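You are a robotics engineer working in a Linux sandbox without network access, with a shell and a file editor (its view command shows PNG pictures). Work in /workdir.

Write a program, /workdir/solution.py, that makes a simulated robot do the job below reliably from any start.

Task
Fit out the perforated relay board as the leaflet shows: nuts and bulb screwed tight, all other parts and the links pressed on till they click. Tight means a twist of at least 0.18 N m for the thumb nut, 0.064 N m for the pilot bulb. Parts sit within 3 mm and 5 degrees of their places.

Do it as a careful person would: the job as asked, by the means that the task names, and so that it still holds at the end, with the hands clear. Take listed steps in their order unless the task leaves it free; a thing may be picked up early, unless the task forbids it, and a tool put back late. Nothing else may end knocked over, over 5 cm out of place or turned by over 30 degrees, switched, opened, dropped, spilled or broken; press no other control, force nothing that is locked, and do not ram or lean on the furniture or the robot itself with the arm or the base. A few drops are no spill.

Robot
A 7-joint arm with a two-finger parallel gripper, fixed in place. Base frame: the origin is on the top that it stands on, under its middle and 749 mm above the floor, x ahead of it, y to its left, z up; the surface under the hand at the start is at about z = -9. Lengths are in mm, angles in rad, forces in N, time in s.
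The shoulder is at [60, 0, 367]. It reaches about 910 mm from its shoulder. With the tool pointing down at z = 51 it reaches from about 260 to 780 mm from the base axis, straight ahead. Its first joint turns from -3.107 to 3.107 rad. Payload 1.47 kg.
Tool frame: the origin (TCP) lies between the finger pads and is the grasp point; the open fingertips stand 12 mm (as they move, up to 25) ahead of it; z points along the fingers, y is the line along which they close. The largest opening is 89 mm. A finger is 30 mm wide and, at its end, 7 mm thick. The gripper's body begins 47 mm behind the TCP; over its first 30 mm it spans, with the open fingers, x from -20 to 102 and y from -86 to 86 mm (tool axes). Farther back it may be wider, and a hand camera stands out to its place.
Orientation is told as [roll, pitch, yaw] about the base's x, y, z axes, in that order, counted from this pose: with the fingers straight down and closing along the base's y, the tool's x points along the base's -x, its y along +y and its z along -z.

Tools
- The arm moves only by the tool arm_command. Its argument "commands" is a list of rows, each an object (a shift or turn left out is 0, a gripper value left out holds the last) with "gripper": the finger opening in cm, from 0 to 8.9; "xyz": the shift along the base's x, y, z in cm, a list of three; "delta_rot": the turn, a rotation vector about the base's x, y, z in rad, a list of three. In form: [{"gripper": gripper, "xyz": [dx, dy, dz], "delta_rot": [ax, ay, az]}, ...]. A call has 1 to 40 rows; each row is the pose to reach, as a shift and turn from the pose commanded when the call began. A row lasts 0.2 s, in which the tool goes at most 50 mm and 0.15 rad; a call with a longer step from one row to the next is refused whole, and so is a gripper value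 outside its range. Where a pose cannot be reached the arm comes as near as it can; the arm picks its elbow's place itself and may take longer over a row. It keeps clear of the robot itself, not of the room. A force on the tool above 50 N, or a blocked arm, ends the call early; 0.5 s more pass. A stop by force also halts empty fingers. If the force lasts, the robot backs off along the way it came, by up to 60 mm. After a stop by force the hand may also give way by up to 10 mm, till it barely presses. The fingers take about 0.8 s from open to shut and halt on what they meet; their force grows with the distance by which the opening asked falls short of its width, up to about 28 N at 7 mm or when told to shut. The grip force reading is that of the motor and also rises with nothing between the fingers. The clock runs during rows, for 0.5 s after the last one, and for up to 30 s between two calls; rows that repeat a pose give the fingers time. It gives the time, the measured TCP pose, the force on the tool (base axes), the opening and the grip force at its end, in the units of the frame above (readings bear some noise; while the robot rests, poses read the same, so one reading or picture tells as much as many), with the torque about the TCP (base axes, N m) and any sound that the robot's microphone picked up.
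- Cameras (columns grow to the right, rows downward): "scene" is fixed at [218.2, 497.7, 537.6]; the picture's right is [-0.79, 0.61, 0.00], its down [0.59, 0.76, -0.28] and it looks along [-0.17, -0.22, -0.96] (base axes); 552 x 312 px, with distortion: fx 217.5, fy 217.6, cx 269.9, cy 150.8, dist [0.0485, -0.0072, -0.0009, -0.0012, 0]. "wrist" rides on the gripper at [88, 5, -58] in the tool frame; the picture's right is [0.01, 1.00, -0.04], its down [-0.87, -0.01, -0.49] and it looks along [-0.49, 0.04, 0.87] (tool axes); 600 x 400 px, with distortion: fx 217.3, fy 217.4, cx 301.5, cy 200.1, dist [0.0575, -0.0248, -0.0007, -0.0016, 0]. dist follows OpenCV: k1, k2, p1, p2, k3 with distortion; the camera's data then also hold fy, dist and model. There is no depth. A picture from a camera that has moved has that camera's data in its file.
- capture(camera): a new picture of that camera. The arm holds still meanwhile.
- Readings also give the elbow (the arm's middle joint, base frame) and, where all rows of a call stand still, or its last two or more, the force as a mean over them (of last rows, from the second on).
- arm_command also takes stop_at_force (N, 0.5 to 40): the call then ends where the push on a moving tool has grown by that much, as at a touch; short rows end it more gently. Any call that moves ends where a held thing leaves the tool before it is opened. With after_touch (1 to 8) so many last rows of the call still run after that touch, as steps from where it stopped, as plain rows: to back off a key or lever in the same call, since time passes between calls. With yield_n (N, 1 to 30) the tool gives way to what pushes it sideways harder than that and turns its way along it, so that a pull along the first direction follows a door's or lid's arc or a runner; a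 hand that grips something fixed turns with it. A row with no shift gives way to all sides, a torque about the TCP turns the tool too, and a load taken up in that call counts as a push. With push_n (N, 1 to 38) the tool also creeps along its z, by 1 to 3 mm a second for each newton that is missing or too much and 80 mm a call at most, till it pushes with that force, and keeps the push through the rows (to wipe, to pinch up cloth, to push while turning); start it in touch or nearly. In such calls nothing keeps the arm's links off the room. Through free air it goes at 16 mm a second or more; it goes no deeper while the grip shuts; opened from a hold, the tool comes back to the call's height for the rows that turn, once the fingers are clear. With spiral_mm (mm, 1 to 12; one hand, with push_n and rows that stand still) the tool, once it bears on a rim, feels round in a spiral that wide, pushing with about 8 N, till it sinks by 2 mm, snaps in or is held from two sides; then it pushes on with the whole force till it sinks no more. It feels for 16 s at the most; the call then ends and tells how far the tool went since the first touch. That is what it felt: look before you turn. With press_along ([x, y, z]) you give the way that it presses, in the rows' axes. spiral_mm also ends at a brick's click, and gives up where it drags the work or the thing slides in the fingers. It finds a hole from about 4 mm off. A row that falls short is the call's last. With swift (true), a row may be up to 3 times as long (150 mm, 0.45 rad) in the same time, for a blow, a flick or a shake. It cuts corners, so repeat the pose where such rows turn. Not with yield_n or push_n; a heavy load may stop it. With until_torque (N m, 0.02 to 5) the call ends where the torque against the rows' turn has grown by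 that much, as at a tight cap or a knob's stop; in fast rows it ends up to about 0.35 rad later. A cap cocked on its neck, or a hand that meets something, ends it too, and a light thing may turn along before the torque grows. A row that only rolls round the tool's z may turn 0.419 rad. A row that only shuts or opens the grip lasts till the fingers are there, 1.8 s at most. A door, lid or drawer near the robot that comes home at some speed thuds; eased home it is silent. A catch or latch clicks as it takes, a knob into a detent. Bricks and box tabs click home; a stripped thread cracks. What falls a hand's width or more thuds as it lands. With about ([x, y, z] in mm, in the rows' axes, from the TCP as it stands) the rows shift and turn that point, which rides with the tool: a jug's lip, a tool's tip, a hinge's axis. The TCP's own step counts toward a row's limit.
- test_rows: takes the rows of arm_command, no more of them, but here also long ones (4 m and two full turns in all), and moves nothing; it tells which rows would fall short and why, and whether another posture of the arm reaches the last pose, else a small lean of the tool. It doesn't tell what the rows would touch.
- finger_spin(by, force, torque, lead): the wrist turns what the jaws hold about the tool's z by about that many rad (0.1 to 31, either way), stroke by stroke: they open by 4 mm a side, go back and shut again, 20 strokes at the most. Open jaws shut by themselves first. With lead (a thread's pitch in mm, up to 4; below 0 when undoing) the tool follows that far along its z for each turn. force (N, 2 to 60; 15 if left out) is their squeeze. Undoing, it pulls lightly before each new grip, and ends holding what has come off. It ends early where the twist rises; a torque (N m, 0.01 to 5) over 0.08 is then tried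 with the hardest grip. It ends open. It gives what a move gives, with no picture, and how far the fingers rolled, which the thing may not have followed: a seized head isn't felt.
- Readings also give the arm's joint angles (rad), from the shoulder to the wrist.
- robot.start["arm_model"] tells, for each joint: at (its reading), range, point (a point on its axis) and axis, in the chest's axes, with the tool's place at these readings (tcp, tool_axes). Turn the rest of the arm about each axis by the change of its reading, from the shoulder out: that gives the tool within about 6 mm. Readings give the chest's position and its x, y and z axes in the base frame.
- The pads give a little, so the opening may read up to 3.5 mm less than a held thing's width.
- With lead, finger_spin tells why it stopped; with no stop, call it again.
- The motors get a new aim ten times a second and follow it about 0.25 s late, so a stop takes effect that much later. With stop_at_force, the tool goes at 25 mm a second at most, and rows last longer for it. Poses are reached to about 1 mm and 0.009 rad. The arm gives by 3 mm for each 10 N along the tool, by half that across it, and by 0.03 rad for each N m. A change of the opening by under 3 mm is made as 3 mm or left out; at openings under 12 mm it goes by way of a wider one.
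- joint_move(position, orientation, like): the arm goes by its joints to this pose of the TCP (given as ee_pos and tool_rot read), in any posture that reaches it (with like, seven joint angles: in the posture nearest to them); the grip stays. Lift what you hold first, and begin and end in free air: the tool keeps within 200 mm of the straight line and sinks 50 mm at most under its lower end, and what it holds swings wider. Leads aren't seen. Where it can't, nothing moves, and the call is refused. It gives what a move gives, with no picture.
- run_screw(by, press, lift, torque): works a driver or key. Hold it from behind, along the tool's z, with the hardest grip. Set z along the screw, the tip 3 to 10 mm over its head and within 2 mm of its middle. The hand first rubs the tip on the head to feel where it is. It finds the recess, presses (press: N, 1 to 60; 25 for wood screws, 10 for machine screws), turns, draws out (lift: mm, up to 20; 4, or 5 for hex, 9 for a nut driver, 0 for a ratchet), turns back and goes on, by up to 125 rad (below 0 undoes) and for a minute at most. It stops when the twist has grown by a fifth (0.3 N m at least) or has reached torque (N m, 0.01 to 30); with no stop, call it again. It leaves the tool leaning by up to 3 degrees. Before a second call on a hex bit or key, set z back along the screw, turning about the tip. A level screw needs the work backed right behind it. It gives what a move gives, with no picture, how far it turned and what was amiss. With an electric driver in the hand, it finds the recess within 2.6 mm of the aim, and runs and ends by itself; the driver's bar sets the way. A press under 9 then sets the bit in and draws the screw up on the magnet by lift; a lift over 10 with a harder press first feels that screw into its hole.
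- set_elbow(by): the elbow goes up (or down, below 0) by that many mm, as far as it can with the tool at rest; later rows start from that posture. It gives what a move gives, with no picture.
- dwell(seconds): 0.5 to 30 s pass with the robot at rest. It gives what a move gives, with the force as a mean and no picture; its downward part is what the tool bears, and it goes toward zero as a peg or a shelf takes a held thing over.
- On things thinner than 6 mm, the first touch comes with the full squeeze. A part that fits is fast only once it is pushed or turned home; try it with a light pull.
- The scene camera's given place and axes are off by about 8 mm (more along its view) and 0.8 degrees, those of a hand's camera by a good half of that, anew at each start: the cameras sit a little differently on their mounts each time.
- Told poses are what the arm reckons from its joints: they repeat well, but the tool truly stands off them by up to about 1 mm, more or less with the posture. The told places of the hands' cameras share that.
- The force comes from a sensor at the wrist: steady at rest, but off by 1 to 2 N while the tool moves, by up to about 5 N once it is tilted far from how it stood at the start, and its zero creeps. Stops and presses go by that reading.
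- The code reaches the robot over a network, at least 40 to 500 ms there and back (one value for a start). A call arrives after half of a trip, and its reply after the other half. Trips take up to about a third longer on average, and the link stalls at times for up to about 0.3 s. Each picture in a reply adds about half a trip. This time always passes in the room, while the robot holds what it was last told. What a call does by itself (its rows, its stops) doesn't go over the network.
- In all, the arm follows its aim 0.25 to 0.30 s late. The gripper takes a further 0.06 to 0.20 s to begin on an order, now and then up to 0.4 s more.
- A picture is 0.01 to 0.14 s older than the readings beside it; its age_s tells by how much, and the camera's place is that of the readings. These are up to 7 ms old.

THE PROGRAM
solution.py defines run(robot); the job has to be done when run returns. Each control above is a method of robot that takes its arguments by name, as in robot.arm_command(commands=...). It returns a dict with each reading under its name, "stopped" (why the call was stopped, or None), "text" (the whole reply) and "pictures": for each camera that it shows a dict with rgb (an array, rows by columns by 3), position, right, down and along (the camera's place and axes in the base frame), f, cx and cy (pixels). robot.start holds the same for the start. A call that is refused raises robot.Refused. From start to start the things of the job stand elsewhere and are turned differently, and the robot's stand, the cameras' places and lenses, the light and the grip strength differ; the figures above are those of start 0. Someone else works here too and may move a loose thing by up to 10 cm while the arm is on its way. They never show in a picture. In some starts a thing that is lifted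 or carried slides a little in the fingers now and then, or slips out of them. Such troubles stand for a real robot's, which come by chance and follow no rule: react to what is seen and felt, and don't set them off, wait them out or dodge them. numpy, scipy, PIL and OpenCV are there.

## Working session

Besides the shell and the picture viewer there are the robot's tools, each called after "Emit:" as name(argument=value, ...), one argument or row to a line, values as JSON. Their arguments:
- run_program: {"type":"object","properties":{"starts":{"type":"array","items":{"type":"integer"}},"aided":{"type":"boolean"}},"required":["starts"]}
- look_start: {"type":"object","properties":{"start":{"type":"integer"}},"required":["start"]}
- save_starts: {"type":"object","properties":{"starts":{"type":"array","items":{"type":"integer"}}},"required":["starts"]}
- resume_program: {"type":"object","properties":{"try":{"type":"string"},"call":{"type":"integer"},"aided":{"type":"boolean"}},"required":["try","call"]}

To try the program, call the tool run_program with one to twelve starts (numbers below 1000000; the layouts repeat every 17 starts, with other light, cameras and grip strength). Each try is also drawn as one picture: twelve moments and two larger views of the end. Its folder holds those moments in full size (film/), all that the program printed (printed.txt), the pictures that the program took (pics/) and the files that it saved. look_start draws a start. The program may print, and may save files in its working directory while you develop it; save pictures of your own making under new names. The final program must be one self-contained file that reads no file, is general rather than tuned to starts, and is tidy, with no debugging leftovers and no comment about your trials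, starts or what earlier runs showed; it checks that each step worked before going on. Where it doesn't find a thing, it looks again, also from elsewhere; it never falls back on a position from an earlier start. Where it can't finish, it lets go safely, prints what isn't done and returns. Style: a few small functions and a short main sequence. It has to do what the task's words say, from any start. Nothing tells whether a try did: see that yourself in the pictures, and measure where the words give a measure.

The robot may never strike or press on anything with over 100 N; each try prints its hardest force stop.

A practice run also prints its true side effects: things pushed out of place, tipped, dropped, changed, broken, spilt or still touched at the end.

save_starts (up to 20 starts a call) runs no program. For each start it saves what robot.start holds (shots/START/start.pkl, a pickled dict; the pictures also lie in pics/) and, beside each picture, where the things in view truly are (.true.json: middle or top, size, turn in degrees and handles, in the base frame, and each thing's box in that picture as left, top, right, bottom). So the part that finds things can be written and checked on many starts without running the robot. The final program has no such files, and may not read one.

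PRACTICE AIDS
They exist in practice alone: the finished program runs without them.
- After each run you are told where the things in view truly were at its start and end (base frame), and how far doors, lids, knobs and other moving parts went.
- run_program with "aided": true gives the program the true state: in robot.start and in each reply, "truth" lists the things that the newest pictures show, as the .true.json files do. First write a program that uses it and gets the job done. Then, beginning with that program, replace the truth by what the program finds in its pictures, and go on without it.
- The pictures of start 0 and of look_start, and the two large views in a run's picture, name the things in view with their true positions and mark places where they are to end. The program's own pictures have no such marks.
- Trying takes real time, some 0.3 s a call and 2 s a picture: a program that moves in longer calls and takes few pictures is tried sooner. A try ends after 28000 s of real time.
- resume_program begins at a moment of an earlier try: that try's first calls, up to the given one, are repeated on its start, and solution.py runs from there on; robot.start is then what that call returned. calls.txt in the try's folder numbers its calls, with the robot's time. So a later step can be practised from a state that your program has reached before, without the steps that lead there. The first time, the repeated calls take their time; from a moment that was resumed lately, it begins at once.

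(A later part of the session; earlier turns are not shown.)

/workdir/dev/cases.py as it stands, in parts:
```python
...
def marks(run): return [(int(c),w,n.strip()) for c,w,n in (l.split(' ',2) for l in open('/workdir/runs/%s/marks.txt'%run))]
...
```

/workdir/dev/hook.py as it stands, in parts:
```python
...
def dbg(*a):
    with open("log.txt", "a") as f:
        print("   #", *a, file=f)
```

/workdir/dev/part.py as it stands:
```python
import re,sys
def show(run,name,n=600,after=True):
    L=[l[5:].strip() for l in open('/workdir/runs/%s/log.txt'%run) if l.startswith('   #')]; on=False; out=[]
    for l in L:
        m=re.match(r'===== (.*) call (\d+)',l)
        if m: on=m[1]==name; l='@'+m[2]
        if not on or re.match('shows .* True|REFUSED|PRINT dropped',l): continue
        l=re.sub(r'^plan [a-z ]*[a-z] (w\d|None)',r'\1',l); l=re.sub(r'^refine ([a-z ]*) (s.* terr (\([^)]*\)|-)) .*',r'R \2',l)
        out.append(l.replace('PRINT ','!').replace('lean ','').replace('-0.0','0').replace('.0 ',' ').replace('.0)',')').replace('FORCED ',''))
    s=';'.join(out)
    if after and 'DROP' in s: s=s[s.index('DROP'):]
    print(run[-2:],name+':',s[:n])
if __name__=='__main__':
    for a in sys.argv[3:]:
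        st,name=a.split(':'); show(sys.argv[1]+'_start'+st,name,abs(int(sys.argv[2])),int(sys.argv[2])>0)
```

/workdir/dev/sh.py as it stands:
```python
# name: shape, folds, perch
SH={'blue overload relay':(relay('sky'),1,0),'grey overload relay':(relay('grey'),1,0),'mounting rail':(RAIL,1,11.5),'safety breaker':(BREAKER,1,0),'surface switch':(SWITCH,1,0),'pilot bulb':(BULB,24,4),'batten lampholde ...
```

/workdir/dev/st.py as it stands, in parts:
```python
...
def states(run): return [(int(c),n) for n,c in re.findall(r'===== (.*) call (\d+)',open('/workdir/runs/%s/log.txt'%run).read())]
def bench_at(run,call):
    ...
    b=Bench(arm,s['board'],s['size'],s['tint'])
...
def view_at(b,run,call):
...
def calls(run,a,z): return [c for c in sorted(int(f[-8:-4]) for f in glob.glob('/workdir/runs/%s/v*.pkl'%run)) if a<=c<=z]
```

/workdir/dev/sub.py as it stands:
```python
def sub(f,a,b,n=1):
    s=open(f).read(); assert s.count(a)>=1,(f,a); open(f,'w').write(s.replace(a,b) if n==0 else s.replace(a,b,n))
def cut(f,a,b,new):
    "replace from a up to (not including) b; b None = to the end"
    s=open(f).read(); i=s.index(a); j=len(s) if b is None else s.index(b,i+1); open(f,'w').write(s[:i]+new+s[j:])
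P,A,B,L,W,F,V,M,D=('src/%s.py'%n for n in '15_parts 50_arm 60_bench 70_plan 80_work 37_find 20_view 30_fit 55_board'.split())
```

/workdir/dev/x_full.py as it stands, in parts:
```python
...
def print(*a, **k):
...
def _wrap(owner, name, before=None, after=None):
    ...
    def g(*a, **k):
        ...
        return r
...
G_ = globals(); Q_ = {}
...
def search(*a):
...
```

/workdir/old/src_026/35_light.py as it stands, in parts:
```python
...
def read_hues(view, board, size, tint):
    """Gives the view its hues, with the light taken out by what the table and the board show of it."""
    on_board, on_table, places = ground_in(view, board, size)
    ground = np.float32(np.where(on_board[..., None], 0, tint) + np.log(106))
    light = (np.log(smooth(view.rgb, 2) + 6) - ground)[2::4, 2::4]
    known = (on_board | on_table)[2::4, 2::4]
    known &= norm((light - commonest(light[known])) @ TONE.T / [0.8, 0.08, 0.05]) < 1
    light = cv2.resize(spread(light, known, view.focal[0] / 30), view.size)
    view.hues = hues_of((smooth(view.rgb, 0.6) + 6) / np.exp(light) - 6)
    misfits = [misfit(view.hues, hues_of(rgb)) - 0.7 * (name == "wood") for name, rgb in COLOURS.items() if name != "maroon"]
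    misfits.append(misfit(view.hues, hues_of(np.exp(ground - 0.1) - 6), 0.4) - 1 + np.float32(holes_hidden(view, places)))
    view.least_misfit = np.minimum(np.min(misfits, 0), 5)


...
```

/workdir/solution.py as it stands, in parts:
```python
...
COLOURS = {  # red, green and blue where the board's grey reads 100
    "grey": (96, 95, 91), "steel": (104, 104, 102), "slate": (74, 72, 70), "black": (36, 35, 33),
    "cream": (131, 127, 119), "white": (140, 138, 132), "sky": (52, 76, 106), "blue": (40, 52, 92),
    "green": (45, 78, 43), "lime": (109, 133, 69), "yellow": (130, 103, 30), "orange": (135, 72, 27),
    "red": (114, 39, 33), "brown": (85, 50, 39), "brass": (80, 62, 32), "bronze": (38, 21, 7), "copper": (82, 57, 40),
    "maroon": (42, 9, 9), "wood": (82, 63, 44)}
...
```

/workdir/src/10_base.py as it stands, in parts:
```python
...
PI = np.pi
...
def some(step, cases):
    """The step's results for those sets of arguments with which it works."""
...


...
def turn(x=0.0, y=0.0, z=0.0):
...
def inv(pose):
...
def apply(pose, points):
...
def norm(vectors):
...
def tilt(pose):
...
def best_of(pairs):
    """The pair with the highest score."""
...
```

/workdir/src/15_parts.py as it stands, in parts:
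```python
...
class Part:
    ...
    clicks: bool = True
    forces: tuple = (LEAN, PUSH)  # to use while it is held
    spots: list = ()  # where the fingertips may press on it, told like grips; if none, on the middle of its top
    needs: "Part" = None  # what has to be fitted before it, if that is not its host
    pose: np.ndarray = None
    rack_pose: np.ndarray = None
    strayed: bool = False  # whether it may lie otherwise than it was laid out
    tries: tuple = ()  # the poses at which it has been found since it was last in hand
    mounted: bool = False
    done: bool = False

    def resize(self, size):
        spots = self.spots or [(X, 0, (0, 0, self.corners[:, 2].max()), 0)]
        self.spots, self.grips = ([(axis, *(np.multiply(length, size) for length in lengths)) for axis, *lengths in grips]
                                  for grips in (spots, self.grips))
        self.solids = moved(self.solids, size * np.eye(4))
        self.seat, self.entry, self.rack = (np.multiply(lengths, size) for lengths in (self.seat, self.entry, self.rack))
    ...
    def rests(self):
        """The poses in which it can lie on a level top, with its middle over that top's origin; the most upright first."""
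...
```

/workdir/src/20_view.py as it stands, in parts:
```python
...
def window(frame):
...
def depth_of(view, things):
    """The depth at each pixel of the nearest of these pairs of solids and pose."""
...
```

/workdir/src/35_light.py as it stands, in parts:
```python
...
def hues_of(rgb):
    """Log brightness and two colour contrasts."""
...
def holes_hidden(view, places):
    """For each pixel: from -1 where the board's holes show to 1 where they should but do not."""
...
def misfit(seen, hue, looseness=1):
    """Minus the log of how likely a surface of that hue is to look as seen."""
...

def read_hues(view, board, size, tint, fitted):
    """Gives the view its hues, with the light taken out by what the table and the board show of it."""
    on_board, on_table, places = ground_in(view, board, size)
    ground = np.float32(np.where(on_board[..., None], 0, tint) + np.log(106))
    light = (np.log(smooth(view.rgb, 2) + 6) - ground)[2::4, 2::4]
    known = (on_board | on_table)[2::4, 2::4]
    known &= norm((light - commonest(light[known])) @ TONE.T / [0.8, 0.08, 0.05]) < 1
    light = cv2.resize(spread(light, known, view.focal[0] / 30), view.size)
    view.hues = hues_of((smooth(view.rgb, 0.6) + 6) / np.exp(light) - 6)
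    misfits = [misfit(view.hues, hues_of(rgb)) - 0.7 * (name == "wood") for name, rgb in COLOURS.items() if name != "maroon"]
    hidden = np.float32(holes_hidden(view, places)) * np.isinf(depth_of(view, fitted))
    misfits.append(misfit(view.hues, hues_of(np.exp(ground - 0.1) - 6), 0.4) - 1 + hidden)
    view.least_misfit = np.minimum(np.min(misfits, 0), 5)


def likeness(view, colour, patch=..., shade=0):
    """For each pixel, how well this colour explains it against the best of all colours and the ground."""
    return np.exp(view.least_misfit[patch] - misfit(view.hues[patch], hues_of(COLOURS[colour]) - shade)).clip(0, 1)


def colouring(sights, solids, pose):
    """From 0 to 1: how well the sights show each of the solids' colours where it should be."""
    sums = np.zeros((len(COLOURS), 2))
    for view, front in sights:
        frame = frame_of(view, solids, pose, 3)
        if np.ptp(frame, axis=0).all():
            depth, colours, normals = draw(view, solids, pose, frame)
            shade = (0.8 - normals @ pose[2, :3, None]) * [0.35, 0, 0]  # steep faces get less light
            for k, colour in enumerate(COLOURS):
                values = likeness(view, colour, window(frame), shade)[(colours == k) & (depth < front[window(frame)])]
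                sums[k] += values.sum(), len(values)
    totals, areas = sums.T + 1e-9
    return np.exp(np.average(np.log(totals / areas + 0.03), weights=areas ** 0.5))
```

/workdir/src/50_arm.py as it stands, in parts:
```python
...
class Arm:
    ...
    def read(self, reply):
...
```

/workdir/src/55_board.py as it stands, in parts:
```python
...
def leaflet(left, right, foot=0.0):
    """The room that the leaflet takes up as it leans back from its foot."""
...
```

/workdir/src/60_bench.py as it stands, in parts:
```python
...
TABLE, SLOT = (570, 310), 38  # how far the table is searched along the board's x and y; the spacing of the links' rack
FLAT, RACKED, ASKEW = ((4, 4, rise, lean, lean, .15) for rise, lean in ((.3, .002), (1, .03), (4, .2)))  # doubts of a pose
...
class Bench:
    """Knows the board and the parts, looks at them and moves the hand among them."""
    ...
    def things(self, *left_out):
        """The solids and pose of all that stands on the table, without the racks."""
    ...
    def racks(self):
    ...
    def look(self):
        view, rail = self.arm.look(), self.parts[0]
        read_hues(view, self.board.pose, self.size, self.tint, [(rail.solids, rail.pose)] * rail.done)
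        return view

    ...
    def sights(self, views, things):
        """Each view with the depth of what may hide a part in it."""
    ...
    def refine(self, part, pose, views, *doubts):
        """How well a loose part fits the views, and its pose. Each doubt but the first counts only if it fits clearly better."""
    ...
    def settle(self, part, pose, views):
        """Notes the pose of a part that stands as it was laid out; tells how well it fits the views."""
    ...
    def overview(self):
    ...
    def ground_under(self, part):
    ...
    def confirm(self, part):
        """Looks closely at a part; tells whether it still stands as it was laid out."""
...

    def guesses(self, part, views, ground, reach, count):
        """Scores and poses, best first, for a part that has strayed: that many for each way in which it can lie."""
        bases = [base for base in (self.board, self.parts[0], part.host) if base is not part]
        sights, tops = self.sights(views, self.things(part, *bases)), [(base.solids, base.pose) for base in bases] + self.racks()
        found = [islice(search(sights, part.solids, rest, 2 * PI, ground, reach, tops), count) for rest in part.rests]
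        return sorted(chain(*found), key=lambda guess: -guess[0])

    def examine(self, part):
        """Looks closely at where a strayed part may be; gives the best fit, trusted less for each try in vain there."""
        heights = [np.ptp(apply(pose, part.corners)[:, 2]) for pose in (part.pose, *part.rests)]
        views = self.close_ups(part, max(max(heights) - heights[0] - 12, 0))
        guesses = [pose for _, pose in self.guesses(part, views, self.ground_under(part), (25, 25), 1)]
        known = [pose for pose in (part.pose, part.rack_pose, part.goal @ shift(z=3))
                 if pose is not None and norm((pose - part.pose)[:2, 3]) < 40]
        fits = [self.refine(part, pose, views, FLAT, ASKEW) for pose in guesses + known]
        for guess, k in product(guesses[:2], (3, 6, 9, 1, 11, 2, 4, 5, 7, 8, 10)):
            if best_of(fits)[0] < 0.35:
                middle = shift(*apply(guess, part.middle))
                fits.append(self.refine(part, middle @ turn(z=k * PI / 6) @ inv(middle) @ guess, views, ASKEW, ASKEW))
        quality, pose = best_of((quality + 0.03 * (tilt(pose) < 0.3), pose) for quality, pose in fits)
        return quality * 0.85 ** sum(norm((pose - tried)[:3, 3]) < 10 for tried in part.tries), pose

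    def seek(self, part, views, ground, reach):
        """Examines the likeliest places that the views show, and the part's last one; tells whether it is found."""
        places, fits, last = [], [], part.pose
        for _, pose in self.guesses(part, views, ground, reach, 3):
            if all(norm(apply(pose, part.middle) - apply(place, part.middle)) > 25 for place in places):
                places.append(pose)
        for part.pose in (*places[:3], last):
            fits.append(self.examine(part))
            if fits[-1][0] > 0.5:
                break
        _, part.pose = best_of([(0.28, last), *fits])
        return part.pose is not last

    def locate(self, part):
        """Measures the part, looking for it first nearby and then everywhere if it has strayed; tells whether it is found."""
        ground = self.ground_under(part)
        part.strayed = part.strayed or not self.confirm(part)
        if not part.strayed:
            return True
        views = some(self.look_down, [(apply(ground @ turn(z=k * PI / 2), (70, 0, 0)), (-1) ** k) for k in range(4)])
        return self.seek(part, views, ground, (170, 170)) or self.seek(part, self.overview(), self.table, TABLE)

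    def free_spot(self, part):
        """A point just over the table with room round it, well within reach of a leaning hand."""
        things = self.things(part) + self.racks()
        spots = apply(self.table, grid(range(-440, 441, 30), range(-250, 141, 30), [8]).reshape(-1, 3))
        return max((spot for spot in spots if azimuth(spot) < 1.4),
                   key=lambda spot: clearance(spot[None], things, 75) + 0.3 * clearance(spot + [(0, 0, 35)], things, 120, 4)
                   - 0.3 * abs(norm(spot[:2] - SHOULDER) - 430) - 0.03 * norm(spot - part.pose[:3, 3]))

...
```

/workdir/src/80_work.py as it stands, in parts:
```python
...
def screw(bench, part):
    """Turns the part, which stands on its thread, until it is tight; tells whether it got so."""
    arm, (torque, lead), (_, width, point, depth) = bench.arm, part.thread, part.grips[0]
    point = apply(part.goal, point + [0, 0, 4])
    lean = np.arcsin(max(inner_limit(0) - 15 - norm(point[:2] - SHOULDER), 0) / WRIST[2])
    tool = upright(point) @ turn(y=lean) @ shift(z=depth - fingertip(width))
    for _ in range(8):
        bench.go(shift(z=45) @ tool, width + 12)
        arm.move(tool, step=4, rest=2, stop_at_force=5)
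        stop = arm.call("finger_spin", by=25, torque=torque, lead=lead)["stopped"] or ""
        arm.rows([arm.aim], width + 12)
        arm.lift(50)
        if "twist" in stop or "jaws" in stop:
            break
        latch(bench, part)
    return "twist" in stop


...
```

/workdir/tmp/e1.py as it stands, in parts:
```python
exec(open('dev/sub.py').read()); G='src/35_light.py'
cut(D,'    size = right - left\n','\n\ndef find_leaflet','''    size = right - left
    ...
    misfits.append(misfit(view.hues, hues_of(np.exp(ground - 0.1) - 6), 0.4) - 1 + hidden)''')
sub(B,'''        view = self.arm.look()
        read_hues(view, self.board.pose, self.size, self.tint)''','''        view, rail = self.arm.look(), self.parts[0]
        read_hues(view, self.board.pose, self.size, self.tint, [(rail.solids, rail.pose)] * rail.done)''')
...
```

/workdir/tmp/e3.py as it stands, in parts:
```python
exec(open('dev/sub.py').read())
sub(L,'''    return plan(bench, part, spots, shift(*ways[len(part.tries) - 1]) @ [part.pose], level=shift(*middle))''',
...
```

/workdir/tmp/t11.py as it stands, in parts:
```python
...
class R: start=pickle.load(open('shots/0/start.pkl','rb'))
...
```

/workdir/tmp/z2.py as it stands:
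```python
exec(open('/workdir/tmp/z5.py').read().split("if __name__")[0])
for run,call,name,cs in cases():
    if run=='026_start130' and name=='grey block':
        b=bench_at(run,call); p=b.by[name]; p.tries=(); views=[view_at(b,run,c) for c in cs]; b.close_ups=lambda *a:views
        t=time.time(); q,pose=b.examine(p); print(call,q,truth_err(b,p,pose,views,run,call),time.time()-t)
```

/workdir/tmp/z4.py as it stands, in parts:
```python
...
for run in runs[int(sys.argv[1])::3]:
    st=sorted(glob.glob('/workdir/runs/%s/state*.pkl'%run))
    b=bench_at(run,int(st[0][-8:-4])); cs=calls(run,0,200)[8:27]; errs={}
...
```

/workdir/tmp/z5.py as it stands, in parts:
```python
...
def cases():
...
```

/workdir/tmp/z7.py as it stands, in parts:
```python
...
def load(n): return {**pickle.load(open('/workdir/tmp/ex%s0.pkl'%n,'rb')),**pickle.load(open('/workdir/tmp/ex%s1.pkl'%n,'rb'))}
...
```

```bash
cd /workdir && export OMP_NUM_THREADS=1 OPENBLAS_NUM_THREADS=1; cat > tmp/z8.py <<'E'
exec(open('/workdir/tmp/z5.py').read().split("if __name__")[0])
D=pickle.load(open('/workdir/tmp/exB%s.pkl'%sys.argv[1],'rb')); _l=likeness; out={}
def up(s): return 0.8-s[...,:1]/.35
e=np.array([1,0,0])
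V={'none':lambda v,c,p,s:_l(v,c,p,0),'cur':_l,'.3':lambda v,c,p,s:_l(v,c,p,.3*(1-up(s))*e),'.1+.2':lambda v,c,p,s:_l(v,c,p,(.1+.2*(1-up(s)))*e),
   '.15':lambda v,c,p,s:_l(v,c,p,.15*e),'max':lambda v,c,p,s:np.maximum(_l(v,c,p,0),_l(v,c,p,.4*(1-up(s))*e)),'max2':lambda v,c,p,s:np.maximum(_l(v,c,p,0),_l(v,c,p,.35*e))}
for run,call,name,cs in cases():
    r=D.get((run,call,name))
    if not r or r[0]<.15: continue
    b=bench_at(run,call); p=b.by[name]; s=b.sights([view_at(b,run,c) for c in cs],b.things(p)+b.racks()); cols=[]
    for likeness in V.values(): cols.append(colouring(s,p.solids,r[1]))
    out[run,call,name]=r,cols
pickle.dump(out,open('/workdir/tmp/col%s.pkl'%sys.argv[1],'wb'))
E
(python3 tmp/z8.py 0 & python3 tmp/z8.py 1; wait); cat > tmp/z9.py <<'E'
import pickle,numpy as np
np.set_printoptions(precision=2,suppress=True)
D={**pickle.load(open('tmp/col0.pkl','rb')),**pickle.load(open('tmp/col1.pkl','rb'))}
print('none cur .3 .1+.2 .15 max max2')
T={k:c for k,(r,c) in D.items() if 0<=r[2][0]<5 and r[2][1]<15}; F=[c for k,(r,c) in D.items() if r[2][0]>40]
print(np.percentile(list(T.values()),[5,20,50],axis=0)); print(len(F),np.percentile(F,[50,80],axis=0))
for k,c in T.items():
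    if k[2]=='grey block': print(k[:2],np.array(c))
E
python3 tmp/z9.py
```

```text
none cur .3 .1+.2 .15 max max2
[[0.45 0.44 0.46 0.41 0.39 0.48 0.54]
 [0.55 0.54 0.56 0.53 0.53 0.61 0.66]
 [0.71 0.66 0.71 0.67 0.68 0.74 0.79]]
15 [[0.34 0.3  0.33 0.36 0.32 0.37 0.47]
 [0.57 0.54 0.58 0.62 0.61 0.59 0.72]]
('022_start72', 571) [0.64 0.62 0.61 0.58 0.57 0.67 0.7 ]
('022_start75', 645) [0.45 0.45 0.48 0.49 0.47 0.48 0.54]
('022_start83', 1316) [0.51 0.57 0.59 0.58 0.54 0.62 0.66]
('023_start87', 345) [0.52 0.53 0.57 0.6  0.58 0.59 0.68]
('025_start115', 377) [0.65 0.7  0.75 0.78 0.77 0.76 0.86]
('026_start129', 407) [0.46 0.5  0.56 0.64 0.64 0.58 0.83]
('026_start130', 395) [0.46 0.53 0.49 0.43 0.38 0.51 0.52]
('022_start68', 1058) [0.68 0.59 0.7  0.8  0.82 0.7  0.84]
('022_start72', 617) [0.63 0.63 0.64 0.61 0.59 0.65 0.69]
('022_start83', 1359) [0.63 0.62 0.66 0.69 0.7  0.71 0.82]
('026_start125', 490) [0.68 0.71 0.75 0.78 0.77 0.77 0.88]
('026_start129', 368) [0.44 0.43 0.52 0.64 0.66 0.55 0.81]
('026_start130', 401) [0.44 0.53 0.51 0.45 0.39 0.53 0.53]
```

```bash
cd /workdir && export OMP_NUM_THREADS=1 OPENBLAS_NUM_THREADS=1; cat > tmp/e4.py <<'E'
exec(open('dev/sub.py').read()); G='src/35_light.py'
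sub(G,'shade = (0.8 - normals @ pose[2, :3, None]) * [0.35, 0, 0]  # steep faces get less light','shade = (1 - normals @ pose[2, :3, None]) * [0.4, 0, 0]  # steep faces may get less light')
sub(G,'''                values = likeness(view, colour, window(frame), shade)[(colours == k) & (depth < front[window(frame)])]
                sums[k] += values.sum(), len(values)''','''                values = np.maximum(likeness(view, colour, window(frame)), likeness(view, colour, window(frame), shade))
                shown = (colours == k) & (depth < front[window(frame)])
                sums[k] += values[shown].sum(), shown.sum()''')
E
python3 tmp/e4.py; cat > tmp/z10.py <<'E'
exec(open('/workdir/dev/st.py').read())
runs=sorted(d.split('/')[-1] for d in glob.glob('/workdir/runs/02[456]_start*')); R=[]
for run in runs[int(sys.argv[1])::2]:
    c=[c for c,n in states(run) if n=='grey block']
    if not c: continue
    b=bench_at(run,c[0]); p=b.by['grey block']; pose0=p.pose; row=[]
    if run<'025': b.tint=b.tint-.55*(b.tint.mean()+.1)
    views=[view_at(b,run,k) for k in calls(run,0,c[0])[-3:]]; body=[s for s in p.solids if s.colour=='grey']
    for g in (74,85,96):
        COLOURS['shadow']=(g,g-2,g-4)
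        for s in body: s.colour='shadow'
        p.pose=pose0; score,pose=next(search(b.sights(views,b.things(p,b.board)),p.solids,p.rests[0],2*PI,b.ground_under(p),(16,16)))
        row+=[score,b.settle(p,pose,views)]
    COLOURS['shadow']=(74,72,70); R.append(row)
print(np.sort(R,0)[[0,1,2,len(R)//2]])
E
(python3 tmp/z10.py 0 & python3 tmp/z10.py 1; wait)
```

```text
[[ 0.48  0.25  0.48 -0.01  0.47  0.02]
 [ 0.71  0.45  0.68  0.45  0.64  0.45]
 [ 0.71  0.58  0.7   0.58  0.67  0.58]
 [ 0.77  0.66  0.79  0.66  0.77  0.66]]
[[0.66 0.58 0.63 0.58 0.59 0.58]
 [0.73 0.59 0.73 0.59 0.7  0.58]
 [0.74 0.6  0.75 0.6  0.72 0.59]
 [0.81 0.64 0.82 0.64 0.81 0.64]]
```

```bash
cd /workdir && export OMP_NUM_THREADS=1 OPENBLAS_NUM_THREADS=1; cat > tmp/z11.py <<'E'
exec(open('/workdir/dev/st.py').read())
runs=sorted(d.split('/')[-1] for d in glob.glob('/workdir/runs/02[3456]_start*')); out=[]
for run in runs[int(sys.argv[1])::2]:
    st=sorted(glob.glob('/workdir/runs/%s/state*.pkl'%run))
    if not st: continue
    b=bench_at(run,int(st[0][-8:-4])); p=b.by['grey block']
    if run<'025': b.tint=b.tint-.55*(b.tint.mean()+.1)
    views=[view_at(b,run,k) for k in calls(run,0,200)[8:27]]
    order=sorted(b.parts,key=lambda part:round(ConvexHull(part.corners).volume))[::-1]
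    for o in order[order.index(p):]: o.pose=None
    T=[t['centre'][:2] for v in views for t in v.truth if t['name']=='grey terminal block']
    r=list(islice(search(b.sights(views,b.things(p)),p.solids,np.eye(4),PI,b.table,TABLE),2))
    e=min([norm(t-r[0][1][:2,3]) for t in T],default=-1); out.append((round(float(r[0][0]-r[1][0]),2),round(float(r[0][0]),2),run[9:],int(e)))
print(sorted(out)[:6],max(o[3] for o in out))
E
(python3 tmp/z11.py 0 & python3 tmp/z11.py 1; wait; SRC=old/src_026 python3 tmp/z11.py 0 & SRC=old/src_026 python3 tmp/z11.py 1; wait)
```

```text
[(0.14, 0.82, '85', 3), (0.18, 0.86, '91', 1), (0.2, 0.82, '111', 0), (0.24, 0.67, '117', 1), (0.27, 0.84, '107', 1), (0.29, 0.82, '129', 2)] 3
[(0.17, 0.83, '110', 1), (0.28, 0.79, '108', 0), (0.28, 0.82, '90', 1), (0.31, 0.79, '97', 1), (0.31, 0.81, '106', 1), (0.31, 0.87, '128', 0)] 3
[(0.2, 0.8, '111', 0), (0.21, 0.62, '117', 1), (0.22, 0.86, '91', 1), (0.24, 0.77, '107', 1), (0.25, 0.67, '85', 3), (0.36, 0.74, '119', 2)] 5
[(0.13, 0.76, '110', 3), (0.27, 0.81, '90', 3), (0.3, 0.71, '102', 4), (0.32, 0.76, '106', 2), (0.32, 0.77, '120', 2), (0.34, 0.68, '97', 1)] 4
```

```bash
cd /workdir && export OMP_NUM_THREADS=1 OPENBLAS_NUM_THREADS=1; grep carrier runs/026_start125/marks.txt | head -8 | tr '\n' '|'; cat > tmp/z12.py <<'E'
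exec(open('/workdir/dev/st.py').read())
run='026_start125'; call=[int(l.split()[0]) for l in open('runs/%s/marks.txt'%run) if 'seek4 fuse carrier' in l][0]
b=bench_at(run,call); p=b.by['fuse carrier']; views=[view_at(b,run,c) for c in calls(run,0,call)[-4:]]
print('\nlast',apply(inv(b.board.pose)@p.pose,p.middle)); places=[]
for s,pose in b.guesses(p,views,b.ground_under(p),(170,170),6):
    if all(norm(apply(pose,p.middle)-apply(q,p.middle))>25 for q in places):
        places.append(pose); print('%.2f t%d'%(s,np.degrees(tilt(pose))),apply(inv(b.board.pose)@pose,p.middle),'q%.2f'%b.refine(p,pose,views,FLAT,ASKEW)[0])
E
python3 tmp/z12.py
```

```text
1489 fetch fuse carrier|1527 seek4 fuse carrier|1527 examine fuse carrier|1533 examine fuse carrier|1539 examine fuse carrier|1545 examine fuse carrier|1553 fetch fuse carrier|1582 seek4 fuse carrier|
last [210.74 -57.22  -1.6 ]
0.55 t90 [209.86 -58.34  -1.51] q0.10
0.53 t90 [204.5   37.7   -6.04] q0.54
0.53 t90 [205.58  11.65  -1.65] q0.56
0.52 t90 [202.59 -31.    -1.34] q0.51
0.51 t90 [206.41 106.41  -6.39] q0.25
0.48 t180 [207.73  78.37  -7.46] q0.48
0.33 t36 [31.71 17.18 15.54] q0.06
```

```bash
cd /workdir && export OMP_NUM_THREADS=1 OPENBLAS_NUM_THREADS=1; cat > tmp/e5.py <<'E'
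exec(open('dev/sub.py').read()); G='src/35_light.py'
sub(G,'tint, fitted):','tint):')
sub(G,'''    hidden = np.float32(holes_hidden(view, places)) * np.isinf(depth_of(view, fitted))
    misfits.append(misfit(view.hues, hues_of(np.exp(ground - 0.1) - 6), 0.4) - 1 + hidden)''','''    misfits.append(misfit(view.hues, hues_of(np.exp(ground - 0.1) - 6), 0.4) - 1 + np.float32(holes_hidden(view, places)))''')
sub(B,'''        view, rail = self.arm.look(), self.parts[0]
        read_hues(view, self.board.pose, self.size, self.tint, [(rail.solids, rail.pose)] * rail.done)''','''        view = self.arm.look()
        read_hues(view, self.board.pose, self.size, self.tint)''')
sub(G,'def likeness','''def count_as_ground(view, front, thing):
    """Lets the hue that the thing shows where it is bare explain the pixels on and about it."""
    depth = depth_of(view, [thing])
    bare, near = depth < front + 1, ndimage.maximum_filter(np.isfinite(depth), int(view.focal[0] / 8))
    if bare.any():
        hue = np.median(view.hues[bare], 0)
        view.least_misfit[near] = np.minimum(view.least_misfit[near], misfit(view.hues[near], hue, 0.4) - 1)


def likeness''')
sub(B,'''        bases = [base for base in (self.board, self.parts[0], part.host) if base is not part]
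''','''        rail = self.parts[0]
        for sight, thing in product(self.sights(views, self.things()), self.racks() + [(rail.solids, rail.pose)] * rail.done):
            count_as_ground(*sight, thing)
        bases = [base for base in (self.board, rail, part.host) if base is not part]
''')
E
python3 tmp/e5.py; python3 tmp/z12.py & python3 tmp/z2.py; wait
```

```text
last [210.74 -57.22  -1.6 ]Traceback (most recent call last):
  File "/workdir/tmp/z2.py", line 5, in <module>
    t=time.time(); q,pose=b.examine(p); print(call,q,truth_err(b,p,pose,views,run,call),time.time()-t)
                          ~~~~~~~~~^^^
  File "<string>", line 1253, in examine
  File "<string>", line 1242, in guesses
TypeError: can't multiply sequence by non-int of type 'numpy.bool'
Traceback (most recent call last):
  File "/workdir/tmp/z12.py", line 5, in <module>
    for s,pose in b.guesses(p,views,b.ground_under(p),(170,170),6):
                  ~~~~~~~~~^^^^^^^^^^^^^^^^^^^^^^^^^^^^^^^^^^^^^^^
  File "<string>", line 1242, in guesses
TypeError: can't multiply sequence by non-int of type 'numpy.bool'
```

```bash
cd /workdir && export OMP_NUM_THREADS=1 OPENBLAS_NUM_THREADS=1; cat > tmp/e6.py <<'E'
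exec(open('dev/sub.py').read())
sub(B,'''        for sight, thing in product(self.sights(views, self.things()), self.racks() + [(rail.solids, rail.pose)] * rail.done):''','''        fixtures = self.racks() + ([(rail.solids, rail.pose)] if rail.done else [])
        for sight, thing in product(self.sights(views, self.things()), fixtures):''')
E
python3 tmp/e6.py; python3 tmp/z12.py > tmp/o1 & python3 tmp/z2.py; wait; cat tmp/o1
```

```text
385 0.06481572154270468 (np.float64(43.5458376411372), np.float64(89.97654871739432)) 26.82441806793213
395 0.4217087555136607 (np.float64(0.821920591625529), np.float64(1.5180735794264137)) 8.339059591293335
401 0.32772576396753633 (np.float64(1.1249895400206138), np.float64(3.1607215336455994)) 30.884943962097168

last [210.74 -57.22  -1.6 ]
0.51 t90 [212.32 -62.07  -4.6 ] q0.07
0.48 t90 [201.74 111.89  -6.39] q0.11
0.45 t90 [29.82 33.07 15.13] q0.18
0.39 t180 [193.59  78.7   -7.46] q0.10
0.37 t90 [197.81 -41.64  -1.38] q0.08
0.23 t36 [192.45  54.4   -0.4 ] q0.09
```

```bash
cd /workdir && export OMP_NUM_THREADS=1 OPENBLAS_NUM_THREADS=1; cat > tmp/e7.py <<'E'
exec(open('dev/sub.py').read())
cut(B,'    def guesses','        sights, tops','''    def guesses(self, part, views, ground, reach, bases, count):
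        """Scores and poses, best first, for a part that has strayed: that many for each way in which it can lie."""
        rail = self.parts[0]
        fixtures = self.racks() + ([(rail.solids, rail.pose)] if rail.done else [])
        for sight, thing in product(self.sights(views, self.things()), fixtures):
            count_as_ground(*sight, thing)
''')
sub(B,'def examine(self, part):','def examine(self, part, bases):'); sub(B,'(25, 25), 1)','(25, 25), bases, 1)')
cut(B,'    def seek','            if all(norm(apply(pose, part.middle)','''    def seek(self, part, views, ground, reach, bases):
        """Examines the likeliest places on the table and the bases, and the part's last one; tells whether it is found."""
        def promise(guess):
            return guess[0] * 0.7 ** sum(norm(apply(guess[1], part.middle) - blank) < 18 for blank in part.blanks)

        places, fits, last, bases = [], [], part.pose, [base for base in (self.board, *bases) if base is not part]
        for _, pose in sorted(self.guesses(part, views, ground, reach, bases, 3), key=promise, reverse=True):
''')
sub(B,'''            fits.append(self.examine(part))
            if fits[-1][0] > 0.5:
                break
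''','''            fits.append(self.examine(part, bases))
            if fits[-1][0] > 0.5:
                break
            if fits[-1][0] < 0.28:
                part.blanks += (apply(part.pose, part.middle),)
''')
sub(B,'''        return self.seek(part, views, ground, (170, 170)) or self.seek(part, self.overview(), self.table, TABLE)''','''        usual = self.parts[0], part.host
        return (any(self.seek(part, views, ground, (170, 170), bases) for bases in (usual, self.parts))
                or self.seek(part, self.overview(), self.table, TABLE, usual))''')
sub(P,'''    mounted: bool''','''    blanks: tuple = ()  # the points at which it has been looked for in vain
    mounted: bool''')
E
python3 tmp/e7.py; grep -n "examine\|seek" dev/hook*.py dev/mock.py dev/*.sh | cut -c1-200; sed -i 's/b.examine(p)/b.examine(p,[x for x in (b.board,b.parts[0],p.host) if x is not p])/' tmp/z5.py tmp/z2.py
cat > tmp/z12.py <<'E'
exec(open('/workdir/dev/st.py').read())
run,name=sys.argv[1:3]; call=[int(l.split()[0]) for l in open('runs/%s/marks.txt'%run) if 'seek4 '+name in l][0]
b=bench_at(run,call); p=b.by[name]; views=[view_at(b,run,c) for c in calls(run,0,call)[-4:]]; bases=[x for x in (b.board,*b.parts) if x is not p]
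print('last',apply(inv(b.board.pose)@p.pose,p.middle)); places=[]; t=time.time()
for s,pose in b.guesses(p,views,b.ground_under(p),(170,170),bases,3):
    if all(norm(apply(pose,p.middle)-apply(q,p.middle))>25 for q in places):
        places.append(pose); print('%.2f t%d'%(s,np.degrees(tilt(pose))),apply(inv(b.board.pose)@pose,p.middle))
print(time.time()-t)
if len(sys.argv)>3:
    views=[view_at(b,run,int(c)) for c in sys.argv[3:]]; b.close_ups=lambda *a:views
    for p.pose in places[:2]:
        q,pose=b.examine(p,bases); print(q,np.degrees(tilt(pose)),apply(inv(b.board.pose)@pose,p.middle))
E
python3 tmp/z12.py 026_start124 "fuse base" 827 829 831
```

```text
last [-307.95  -12.51   13.59]
0.86 t180 [-306.07    8.62   15.86]
0.85 t180 [-239.66   40.2    12.21]
0.80 t180 [-304.05  -29.33   10.42]
0.42 t0 [-260.68   21.06   -6.18]
0.9500949382781982
0.7012806810521185 0.039021573227846974 [-303.46   -4.02   16.64]
0.13725672014022788 87.35690053503164 [-239.33   38.66   -5.17]
```

```bash
cd /workdir && export OMP_NUM_THREADS=1 OPENBLAS_NUM_THREADS=1; cat > tmp/e8.py <<'E'
exec(open('dev/sub.py').read())
cut(B,'    def seek','    def free_spot','''    def seek(self, part, views, ground, reach, bases):
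        """The fits at the likeliest places that the views show on the table and the bases, new places before old ones."""
        def promise(guess):
            return guess[0] * 0.8 ** sum(norm(apply(guess[1], part.middle) - point) < 18 for point in part.visits)

        places = []
        for _, pose in sorted(self.guesses(part, views, ground, reach, bases, 3), key=promise, reverse=True):
            if all(norm(apply(pose, part.middle) - apply(place, part.middle)) > 25 for place in places):
                places.append(pose)
        for part.pose in places[:3]:
            part.visits += (apply(part.pose, part.middle),)
            yield self.examine(part, bases)

    def hunt(self, part):
        """Fits for a strayed part: near its last place, right there, on top of other parts, and all over the table."""
        last, ground, bases = part.pose, self.ground_under(part), (self.parts[0], part.host)
        views = some(self.look_down, [(apply(ground @ turn(z=k * PI / 2), (70, 0, 0)), (-1) ** k) for k in range(4)])
        yield from self.seek(part, views, ground, (170, 170), bases)
        part.pose = last
        yield self.examine(part, bases)
        yield from self.seek(part, views, ground, (170, 170), self.parts)
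        yield from self.seek(part, self.overview(), self.table, TABLE, bases)

    def locate(self, part):
        """Measures the part, and hunts for it if it has strayed; tells whether it is found."""
        part.strayed = part.strayed or not self.confirm(part)
        if not part.strayed:
            return True
        best = unfound = 0.28, part.pose
        for found in self.hunt(part):
            best = best_of([best, found])
            if best[0] > 0.46:
                break
        part.pose = best[1]
        return best is not unfound

''')
sub(B,'''        rail = self.parts[0]
        fixtures''','''        rail, bases = self.parts[0], [base for base in (self.board, *bases) if base is not part]
        fixtures''')
sub(P,'blanks: tuple = ()  # the points at which it has been looked for in vain','visits: tuple = ()  # the points at which it has been looked for')
sub(W,'for _ in range(8):\n            if (part.needs','for _ in range(10):\n            if (part.needs')
E
python3 tmp/e8.py; cat dev/build.sh; grep -n "seek\|examine" dev/*.py | grep -v "^dev/cases" | cut -c1-260
```

```text
cd /workdir && cat src/*.py dev/hook.py dev/x_full.py "$@" > solution.py && python3 -m pyflakes solution.py 2>/dev/null; python3 -c "import solution"
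dev/x_full.py:45:_wrap(Bench, "examine", before=lambda b, p: (Q_.update(fits=[]), _save(b, "examine " + p.name)), after=lambda r, b, part: dbg("X", "q%.2f" % r[0], "t%.0f" % np.degrees(tilt(r[1])), terr(part, r[1])))
dev/x_full.py:46:_wrap(Bench, "seek", before=lambda b, p, v, *a: _save(b, "seek%d %s" % (len(v), p.name)), after=lambda r, b, p, *a: r or dbg("NOTFOUND", p.name))
```

```bash
cd /workdir && export OMP_NUM_THREADS=1 OPENBLAS_NUM_THREADS=1; sed -i 's/before=lambda b, p: (Q_.update(fits=\[\]), _save(b, "examine " + p.name)), after=lambda r, b, part:/before=lambda b, p, *a: (Q_.update(fits=[]), _save(b, "examine " + p.name)), after=lambda r, b, part, *a:/' dev/x_full.py; cut -c1-240 dev/x_full.py | sed -n '1,60p'
```

```text
# ---- dev logging of the full job (truth is only logged, never used)
NM={'rail':'mounting rail','left nut':'thumb nut','right nut':'thumb nut','breaker':'safety breaker','switch':'surface switch','lampholder':'batten lampholder','bulb':'pilot bulb'}
def tn(n): return NM.get(n) or n.replace('relay','overload relay').replace('block','terminal block').replace('link','terminal link').replace('cover','dial cover')
LAST = []; BENCH = []
def f1(a): return "(" + " ".join("%.1f" % x for x in np.ravel(a)) + ")"
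def terr(part, pose, frame=None):
    "truth minus pose: shift of the box middle in the frame's axes, yaw, true tilt"
    ts = [t for t in LAST if t["name"] == tn(part.name)]
    if not ts: return "-"
    c = apply(pose, (part.corners.min(0) + part.corners.max(0)) / 2)
    t = min(ts, key=lambda t: norm(t["centre"] - c)); frame = BENCH[0].board.pose if frame is None else frame
    return f1([*((t["centre"] - c) @ frame[:3, :3]), 0 if part.folds > 9 else np.degrees(wrap((np.radians(t["yaw"]) - heading(pose)) * part.folds) / part.folds), t["tilt"]])
_note0 = _note
def _note(r):
    _note0(r); LAST[:] = r.get("truth") or []
_print = print
def print(*a, **k):
    if a[0] not in ("Fitting the", "  Trouble:"): _print(*a, **k)
    if "file" not in k and a[0] != "Fitting the": dbg("PRINT", *a[a[0] == "  Trouble:":])
def _wrap(owner, name, before=None, after=None):
    f = owner[name] if isinstance(owner, dict) else getattr(owner, name)
    def g(*a, **k):
        if before: before(*a)
        r = f(*a, **k)
        if after: after(r, *a)
        return r
    owner.__setitem__(name, g) if isinstance(owner, dict) else setattr(owner, name, g)
G_ = globals(); Q_ = {}
def _state(b, part):
    dbg("=====", part.name, "call", _N[0])
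    _save(b, "fetch " + part.name)
def _off(part):
    e = inv(part.goal) @ min(part.alike(part.pose), key=lambda p: abs(heading(inv(part.goal) @ p))); return f1([*e[:3, 3], *np.degrees(rotvec(e))])
_wrap(Bench, "__init__", after=lambda r, b, *a: (BENCH.append(b), dbg("size", b.size, "f", b.arm.robot.start["pictures"].get("wrist", {}).get("f"))))
_search = search
def search(*a):
    for r in _search(*a):
        Q_.update(s=r[0]); yield r
_wrap(G_, "match", after=lambda r, *a: Q_.update(q=r[0], d=norm((r[1] - a[2])[:3, 3])))
_wrap(Bench, "settle", after=lambda r, b, part, *a: dbg("refine", part.name, "s%.2f q%.2f d%.1f" % (Q_.get("s", 0), r, Q_["d"]), "terr", terr(part, part.pose), f1(part.pose[:3, 3])))
_wrap(Bench, "refine", after=lambda r, *a: Q_.setdefault("fits", []).append("%.0f:%.0f" % (np.degrees(tilt(r[1])), 100 * r[0])))
def _save(b, what):
    _pk.dump(dict(leaflet=([x.corners for x in b.leaflet[0]], b.leaflet[1]), board=b.board.pose, size=b.size, tint=b.tint, mount=b.arm.mount, parts=[{k: getattr(p, k) for k in ("pose", "rack_pose", "mounted", "strayed", "done")} for p in b.
    with open("marks.txt", "a") as f: _print(_N[0], what, file=f)
_wrap(Bench, "examine", before=lambda b, p, *a: (Q_.update(fits=[]), _save(b, "examine " + p.name)), after=lambda r, b, part, *a: dbg("X", "q%.2f" % r[0], "t%.0f" % np.degrees(tilt(r[1])), terr(part, r[1])))
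_wrap(Bench, "seek", before=lambda b, p, v, *a: _save(b, "seek%d %s" % (len(v), p.name)), after=lambda r, b, p, *a: r or dbg("NOTFOUND", p.name))
_wrap(G_, "set_down", before=lambda b, t: dbg("SETDOWN"))
_wrap(Bench, "refine_seated", after=lambda r, b, part, *a: dbg("seated", part.name, "q%.2f" % Q_["q"], "off", f1(r), "terr", terr(part, part.pose)))
_wrap(Bench, "shows", after=lambda r, b, v, part: dbg("shows", part.name, r, "q%.2f d%.1f" % (Q_["q"], Q_["d"]), terr(part, part.pose)))
_wrap(G_, "fetch", before=_state); Q_["q"] = 0
_wrap(G_, "plan", before=lambda *a: Q_.update(t=_tm.process_time()), after=lambda h, b, part, *a: dbg("plan", part.name, h and "w%.0f lean %.0f %.0f o%.0f s%.1f" % (h.width, np.degrees(tilt(h.take @ DOWN)), np.degrees(tilt(h.puts[0] @ DOWN)
_wrap(G_, "slide", after=lambda r, b: dbg("slide %.1f" % r, terr(b.hold.part, b.arm.pose @ inv(b.hold.grasp), b.arm.pose)))
_wrap(G_, "press_on", before=lambda b, p, s: dbg("PRESS_ON", p.name))
def _left(what, arm):
    h = BENCH and BENCH[0].hold
    if h: dbg(what, "%.1f" % (arm.pose - h.puts[0])[2, 3], f1(((arm.pose - h.puts[0])[:3, 3] @ BENCH[0].board.pose[:3, :3])[:2]), "o%d" % arm.owed)
    elif BENCH: dbg(what, "o%d" % arm.owed)
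def _after_call(r, arm, control):
    Q_["F"] = np.maximum(Q_.get("F", 0), [arm.force[2], norm(arm.force[:2])])
    for w in re.findall("pop|thud|crack|left the tool|passed its limit at \\d+|blocked|out of reach", r["text"])[:1]: dbg("EVENT", w, _N[0])
```

```bash
cd /workdir && export OMP_NUM_THREADS=1 OPENBLAS_NUM_THREADS=1; cat >> dev/x_full.py <<'E'
_wrap(G_, "drag", before=lambda b, p: dbg("DRAG"))
E
cat > dev/resume.sh <<'E'
# bash dev/resume.sh RUN STATECALL "part name" : build a program that goes on from that state and fits only that part
cd /workdir; cat > tmp/x_resume.py <<F
def set_up(arm, reach):
    s = _pk.load(open('/workdir/runs/$1/state%04d.pkl' % $2, 'rb')); arm.mount = s['mount']
    b = Bench(arm, s['board'], s['size'], s['tint']); c = s['leaflet'][0][0]
    b.leaflet = leaflet(c[:, 0].min() + 4, c[:, 0].max() - 4, c[:, 1].min() + 4), s['leaflet'][1]
    for p, d in zip(b.parts, s['parts']): p.__dict__.update(d)
    return b
_fit = fit
def fit(b, p):
    if p.name == '$3' and len(p.tries) < 5: _fit(b, p)
F
bash dev/build.sh tmp/x_resume.py
E
bash dev/resume.sh 026_start128 394 "grey relay"; sed -n '392,396p' runs/026_start128/calls.txt | cut -c1-100
```

```text
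392 1120.7 s capture
393 1124.3 s joint_move
394 1124.7 s capture
395 1154.4 s arm_command
396 1156.6 s joint_move
```

Emit:
resume_program(
  try="026_start128",
  call=393,
  aided=true,
)

```text
start 128: the program ran to its end; ended at 1554 s after 185 calls; force stops 0; side effects: none; picture: runs/027_start128/film.png
truly, at the start (base frame, mm): mounting rail middle [307.0, -252.0, 12.0], turned -6.0 degrees; grey overload relay middle [507.0, 282.0, 35.0], turned -99.0 degrees; red dial cover middle [305.0, 382.0, -2.0], turned -84.0 degrees; blue terminal link middle [264.0, 326.0, 20.0], turned -94.0 degrees; blue overload relay middle [459.0, 192.0, 35.0], turned -98.0 degrees; white dial cover middle [368.0, 383.0, -2.0], turned -122.0 degrees; grey terminal block middle [271.0, -346.0, 15.0], turned 49.0 degrees; blue terminal block middle [320.0, -299.0, 15.0], turned 94.0 degrees; green terminal block middle [292.0, -438.0, 15.0], turned -40.0 degrees; safety breaker middle [324.0, 189.0, 10.0], turned -88.0 degrees; surface switch middle [314.0, 258.0, 4.0], turned -75.0 degrees; fuse base middle [409.0, 269.0, 3.0], turned -85.0 degrees; fuse carrier middle [372.0, -425.0, 16.0], turned -94.0 degrees; batten lampholder middle [433.0, -346.0, 9.0], turned -96.0 degrees; pilot bulb middle [426.0, -429.0, 27.0], turned -94.0 degrees; relay board leaflet middle [589.0, -18.0, 120.0], turned -95.0 degrees
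truly, at the end (base frame, mm): mounting rail middle [372.0, -40.0, 16.0], turned -94.0 degrees; thumb nut middle [381.0, 95.0, 19.0], turned -30.0 degrees; thumb nut middle [362.0, -174.0, 19.0], turned -119.0 degrees; grey overload relay middle [385.0, 43.0, 52.0], turned -94.0 degrees; red dial cover middle [305.0, 382.0, -2.0], turned -84.0 degrees; blue terminal link middle [264.0, 326.0, 20.0], turned -94.0 degrees; red terminal link middle [259.0, 250.0, 20.0], turned -94.0 degrees; blue overload relay middle [161.0, 416.0, 35.0], turned -59.0 degrees; white dial cover middle [368.0, 383.0, -2.0], turned -122.0 degrees; yellow terminal link middle [261.0, 288.0, 20.0], turned -94.0 degrees; green terminal link middle [256.0, 212.0, 20.0], turned -94.0 degrees; grey terminal block middle [271.0, -346.0, 15.0], turned 49.0 degrees; blue terminal block middle [320.0, -299.0, 15.0], turned 94.0 degrees; green terminal block middle [292.0, -438.0, 15.0], turned -40.0 degrees; safety breaker middle [324.0, 189.0, 10.0], turned -88.0 degrees; surface switch middle [314.0, 258.0, 4.0], turned -75.0 degrees
Not done: blue relay, grey block, blue block, green block, red cover, white cover, blue link, yellow link, red link, green link, fuse base, breaker, switch, lampholder, bulb, fuse carrier
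```

```bash
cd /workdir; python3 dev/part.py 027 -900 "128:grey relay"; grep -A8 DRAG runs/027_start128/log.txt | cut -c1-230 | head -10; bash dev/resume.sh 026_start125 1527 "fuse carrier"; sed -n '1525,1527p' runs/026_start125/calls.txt
```

```text
28 grey relay: @31;None;None;None;None;None;None;None;None;DRAG;w0 0 0 o51 s7.0;t o0;!there is no way to hold it;seated rail q0.49 off (0.6 -0.4 0.1) terr (0.1 0.2 0.2 -0.6 0);X q0.81 t103 (0.8 0.4 0.3 -2.4 102);@69;w62 61 42 o13 s7.0;SETDOWN;t -7.5 (-0.1 0.1) o0;seated rail q0.46 off (0.5 -0.4 -0.3) terr (0.2 0.2 0.2 -0.5 0);X q0.72 t0 (-0.3 -0.1 -0.6 0 0);@134;w45 0 0 o0 s7.0;t 7.1 (-0.4 0.6) o1;p25/2 -0.6 (0.4 1.1) o0;seated grey relay q0.59 off (0.2 1.2 -0.1) terr (0.4 -0.1 -0.5 0 0);!Not done: blue relay, grey block, blue block, green block, red cover, white cover, blue link, yellow link, red link, green link, fuse base, breaker, switch, lampholder, bulb, fuse carrier;===== FINAL rai(0.8 -0.2 0.2 -0.2 0) lefnut(0.5 -0.3 0.1 0 0) rignut(0.1 -1.2 0.1 0 0) grerel(1.1 -0.3 -0.6 -0.2 0) blurel(-426.1 -248.8 -17.3 34.8 0) greblo(272.8 -80.5 -17.1 -37.2 0) blublo(192.7 -34.8 -17.2 7.8 0) greblo(303.2 -53
   # DRAG
   # plan grey relay w0 lean 0 0 o51 s7.0
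32 715 1214.8 joint_m position=[485.06 139.06 101.1 ] orientation=[ 0. -0. -1.57] like=[ 0.32 0.36 -0. 2.33 0. 0.45 -1.25] -> [485.2 138.9 100.5] [-0.004 -0.001 -1.574] F [0.7 -0.2 0.4] [0.06 0.11 0.0] g 50.2 0.0 J [0.3 0.4 0.0 2.
33 716 1216.8 arm_com n2 [0. 0. 0.] [ 0. 0. -0.] g0.0 stop_at_force=10 -> [485.3 139.0 100.8] [-0.003 0.0 -1.573] F [0.8 -0.2 0.4] [0.05 0.12 0.0] g 0.0 23.2 J [0.3 0.4 0.0 2.3 -0.0 0.5 -1.2] |  | mean force: [0.78, -0.2, 0.39]
34 717 1219.1 arm_com n7 [ 0. 0. -18.6] [ 0. 0. -0.] g-1 stop_at_force=5 -> [485.3 138.9 82.8] [-0.003 0.0 -1.573] F [0.7 -0.3 0.3] [0.07 0.11 0.01] g 0.0 22.8 J [0.3 0.4 0.0 2.3 -0.0 0.4 -1.2] |  | mean force: [0.73, -0.3, 0.32]
35 719 1222.9 arm_com n14 [ 0. 0. -14.] [ 0. 0. -0.] g-1 stop_at_force=4 -> [485.6 139.1 71.8] [-0.003 0.0 -1.573] F [0.8 -0.4 0.5] [0.08 0.11 0.01] g 0.0 22.9 J [0.3 0.4 0.0 2.3 -0.0 0.4 -1.2] | stopped in row 14: the force on th
   # t o0
36 722 1226.4 arm_com n13 [-38.6 10.4 -3.4] [ 0. 0. -0.] g-1 stop_at_force=25 -> [451.3 153.3 75.7] [0.009 0.001 -1.567] F [1.8 3.2 14.0] [-0.06 0.12 0.02] g 0.0 21.5 J [0.4 0.4 0.0 2.4 -0.0 0.3 -1.2] |  | 
37 723 1228.2 arm_com n4 [ 0. 0. 24.6] [ 0. 0. -0.] g-1 -> [446.2 149.9 92.6] [-0.004 0.0 -1.572] F [0.7 -0.4 0.2] [0.07 0.09 0.01] g 0.0 22.8 J [0.3 0.3 0.0 2.4 -0.0 0.4 -1.2] |  | 
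1525 3091.8 s capture
1526 3095.7 s joint_move
1527 3096.0 s capture
```

Emit:
resume_program(
  try="026_start125",
  call=1526,
  aided=true,
)

```text
start 125: the program ran to its end; ended at 6238 s after 1156 calls; force stops 5, the hardest at 65 N; side effects: none; picture: runs/028_start125/film.png
truly, at the start (base frame, mm): mounting rail middle [283.0, -459.0, 14.0], turned -19.0 degrees; thumb nut middle [88.0, -408.0, 4.0], turned -118.0 degrees; thumb nut middle [134.0, -573.0, 4.0], turned -100.0 degrees; grey overload relay middle [444.0, 42.0, 37.0], turned 98.0 degrees; red dial cover middle [359.0, 142.0, 1.0], turned -117.0 degrees; blue overload relay middle [420.0, -54.0, 37.0], turned 107.0 degrees; white dial cover middle [489.0, 105.0, 1.0], turned -116.0 degrees; grey terminal block middle [100.0, -496.0, 17.0], turned -101.0 degrees; blue terminal block middle [254.0, -518.0, 17.0], turned -133.0 degrees; green terminal block middle [187.0, -658.0, 17.0], turned -142.0 degrees; safety breaker middle [287.0, -31.0, 12.0], turned -86.0 degrees; surface switch middle [354.0, 66.0, 6.0], turned -103.0 degrees; fuse base middle [193.0, -582.0, 5.0], turned 172.0 degrees; fuse carrier middle [308.0, -629.0, 18.0], turned -97.0 degrees; batten lampholder middle [314.0, 147.0, 11.0], turned -103.0 degrees; pilot bulb middle [360.0, -636.0, 28.0], turned -97.0 degrees
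truly, at the end (base frame, mm): mounting rail middle [326.0, -243.0, 17.0], turned -97.0 degrees; thumb nut middle [310.0, -374.0, 21.0], turned -37.0 degrees; grey overload relay middle [344.0, -163.0, 53.0], turned -97.0 degrees; red dial cover middle [349.0, -151.0, 95.0], turned -108.0 degrees; blue terminal link middle [331.0, -161.0, 100.0], turned -95.0 degrees; red terminal link middle [314.0, -151.0, 62.0], turned 83.0 degrees; blue overload relay middle [335.0, -231.0, 53.0], turned -97.0 degrees; white dial cover middle [341.0, -218.0, 95.0], turned -137.0 degrees; yellow terminal link middle [323.0, -229.0, 100.0], turned 83.0 degrees; green terminal link middle [303.0, -234.0, 62.0], turned -98.0 degrees; grey terminal block middle [321.0, -282.0, 33.0], turned -96.0 degrees; blue terminal block middle [318.0, -311.0, 33.0], turned -96.0 degrees; green terminal block middle [314.0, -340.0, 33.0], turned 84.0 degrees; safety breaker middle [221.0, -186.0, 28.0], turned -97.0 degrees; surface switch middle [212.0, -259.0, 22.0], turned -97.0 degrees; fuse base middle [229.0, -117.0, 21.0], turned 83.0 degrees
Not done: fuse carrier
```

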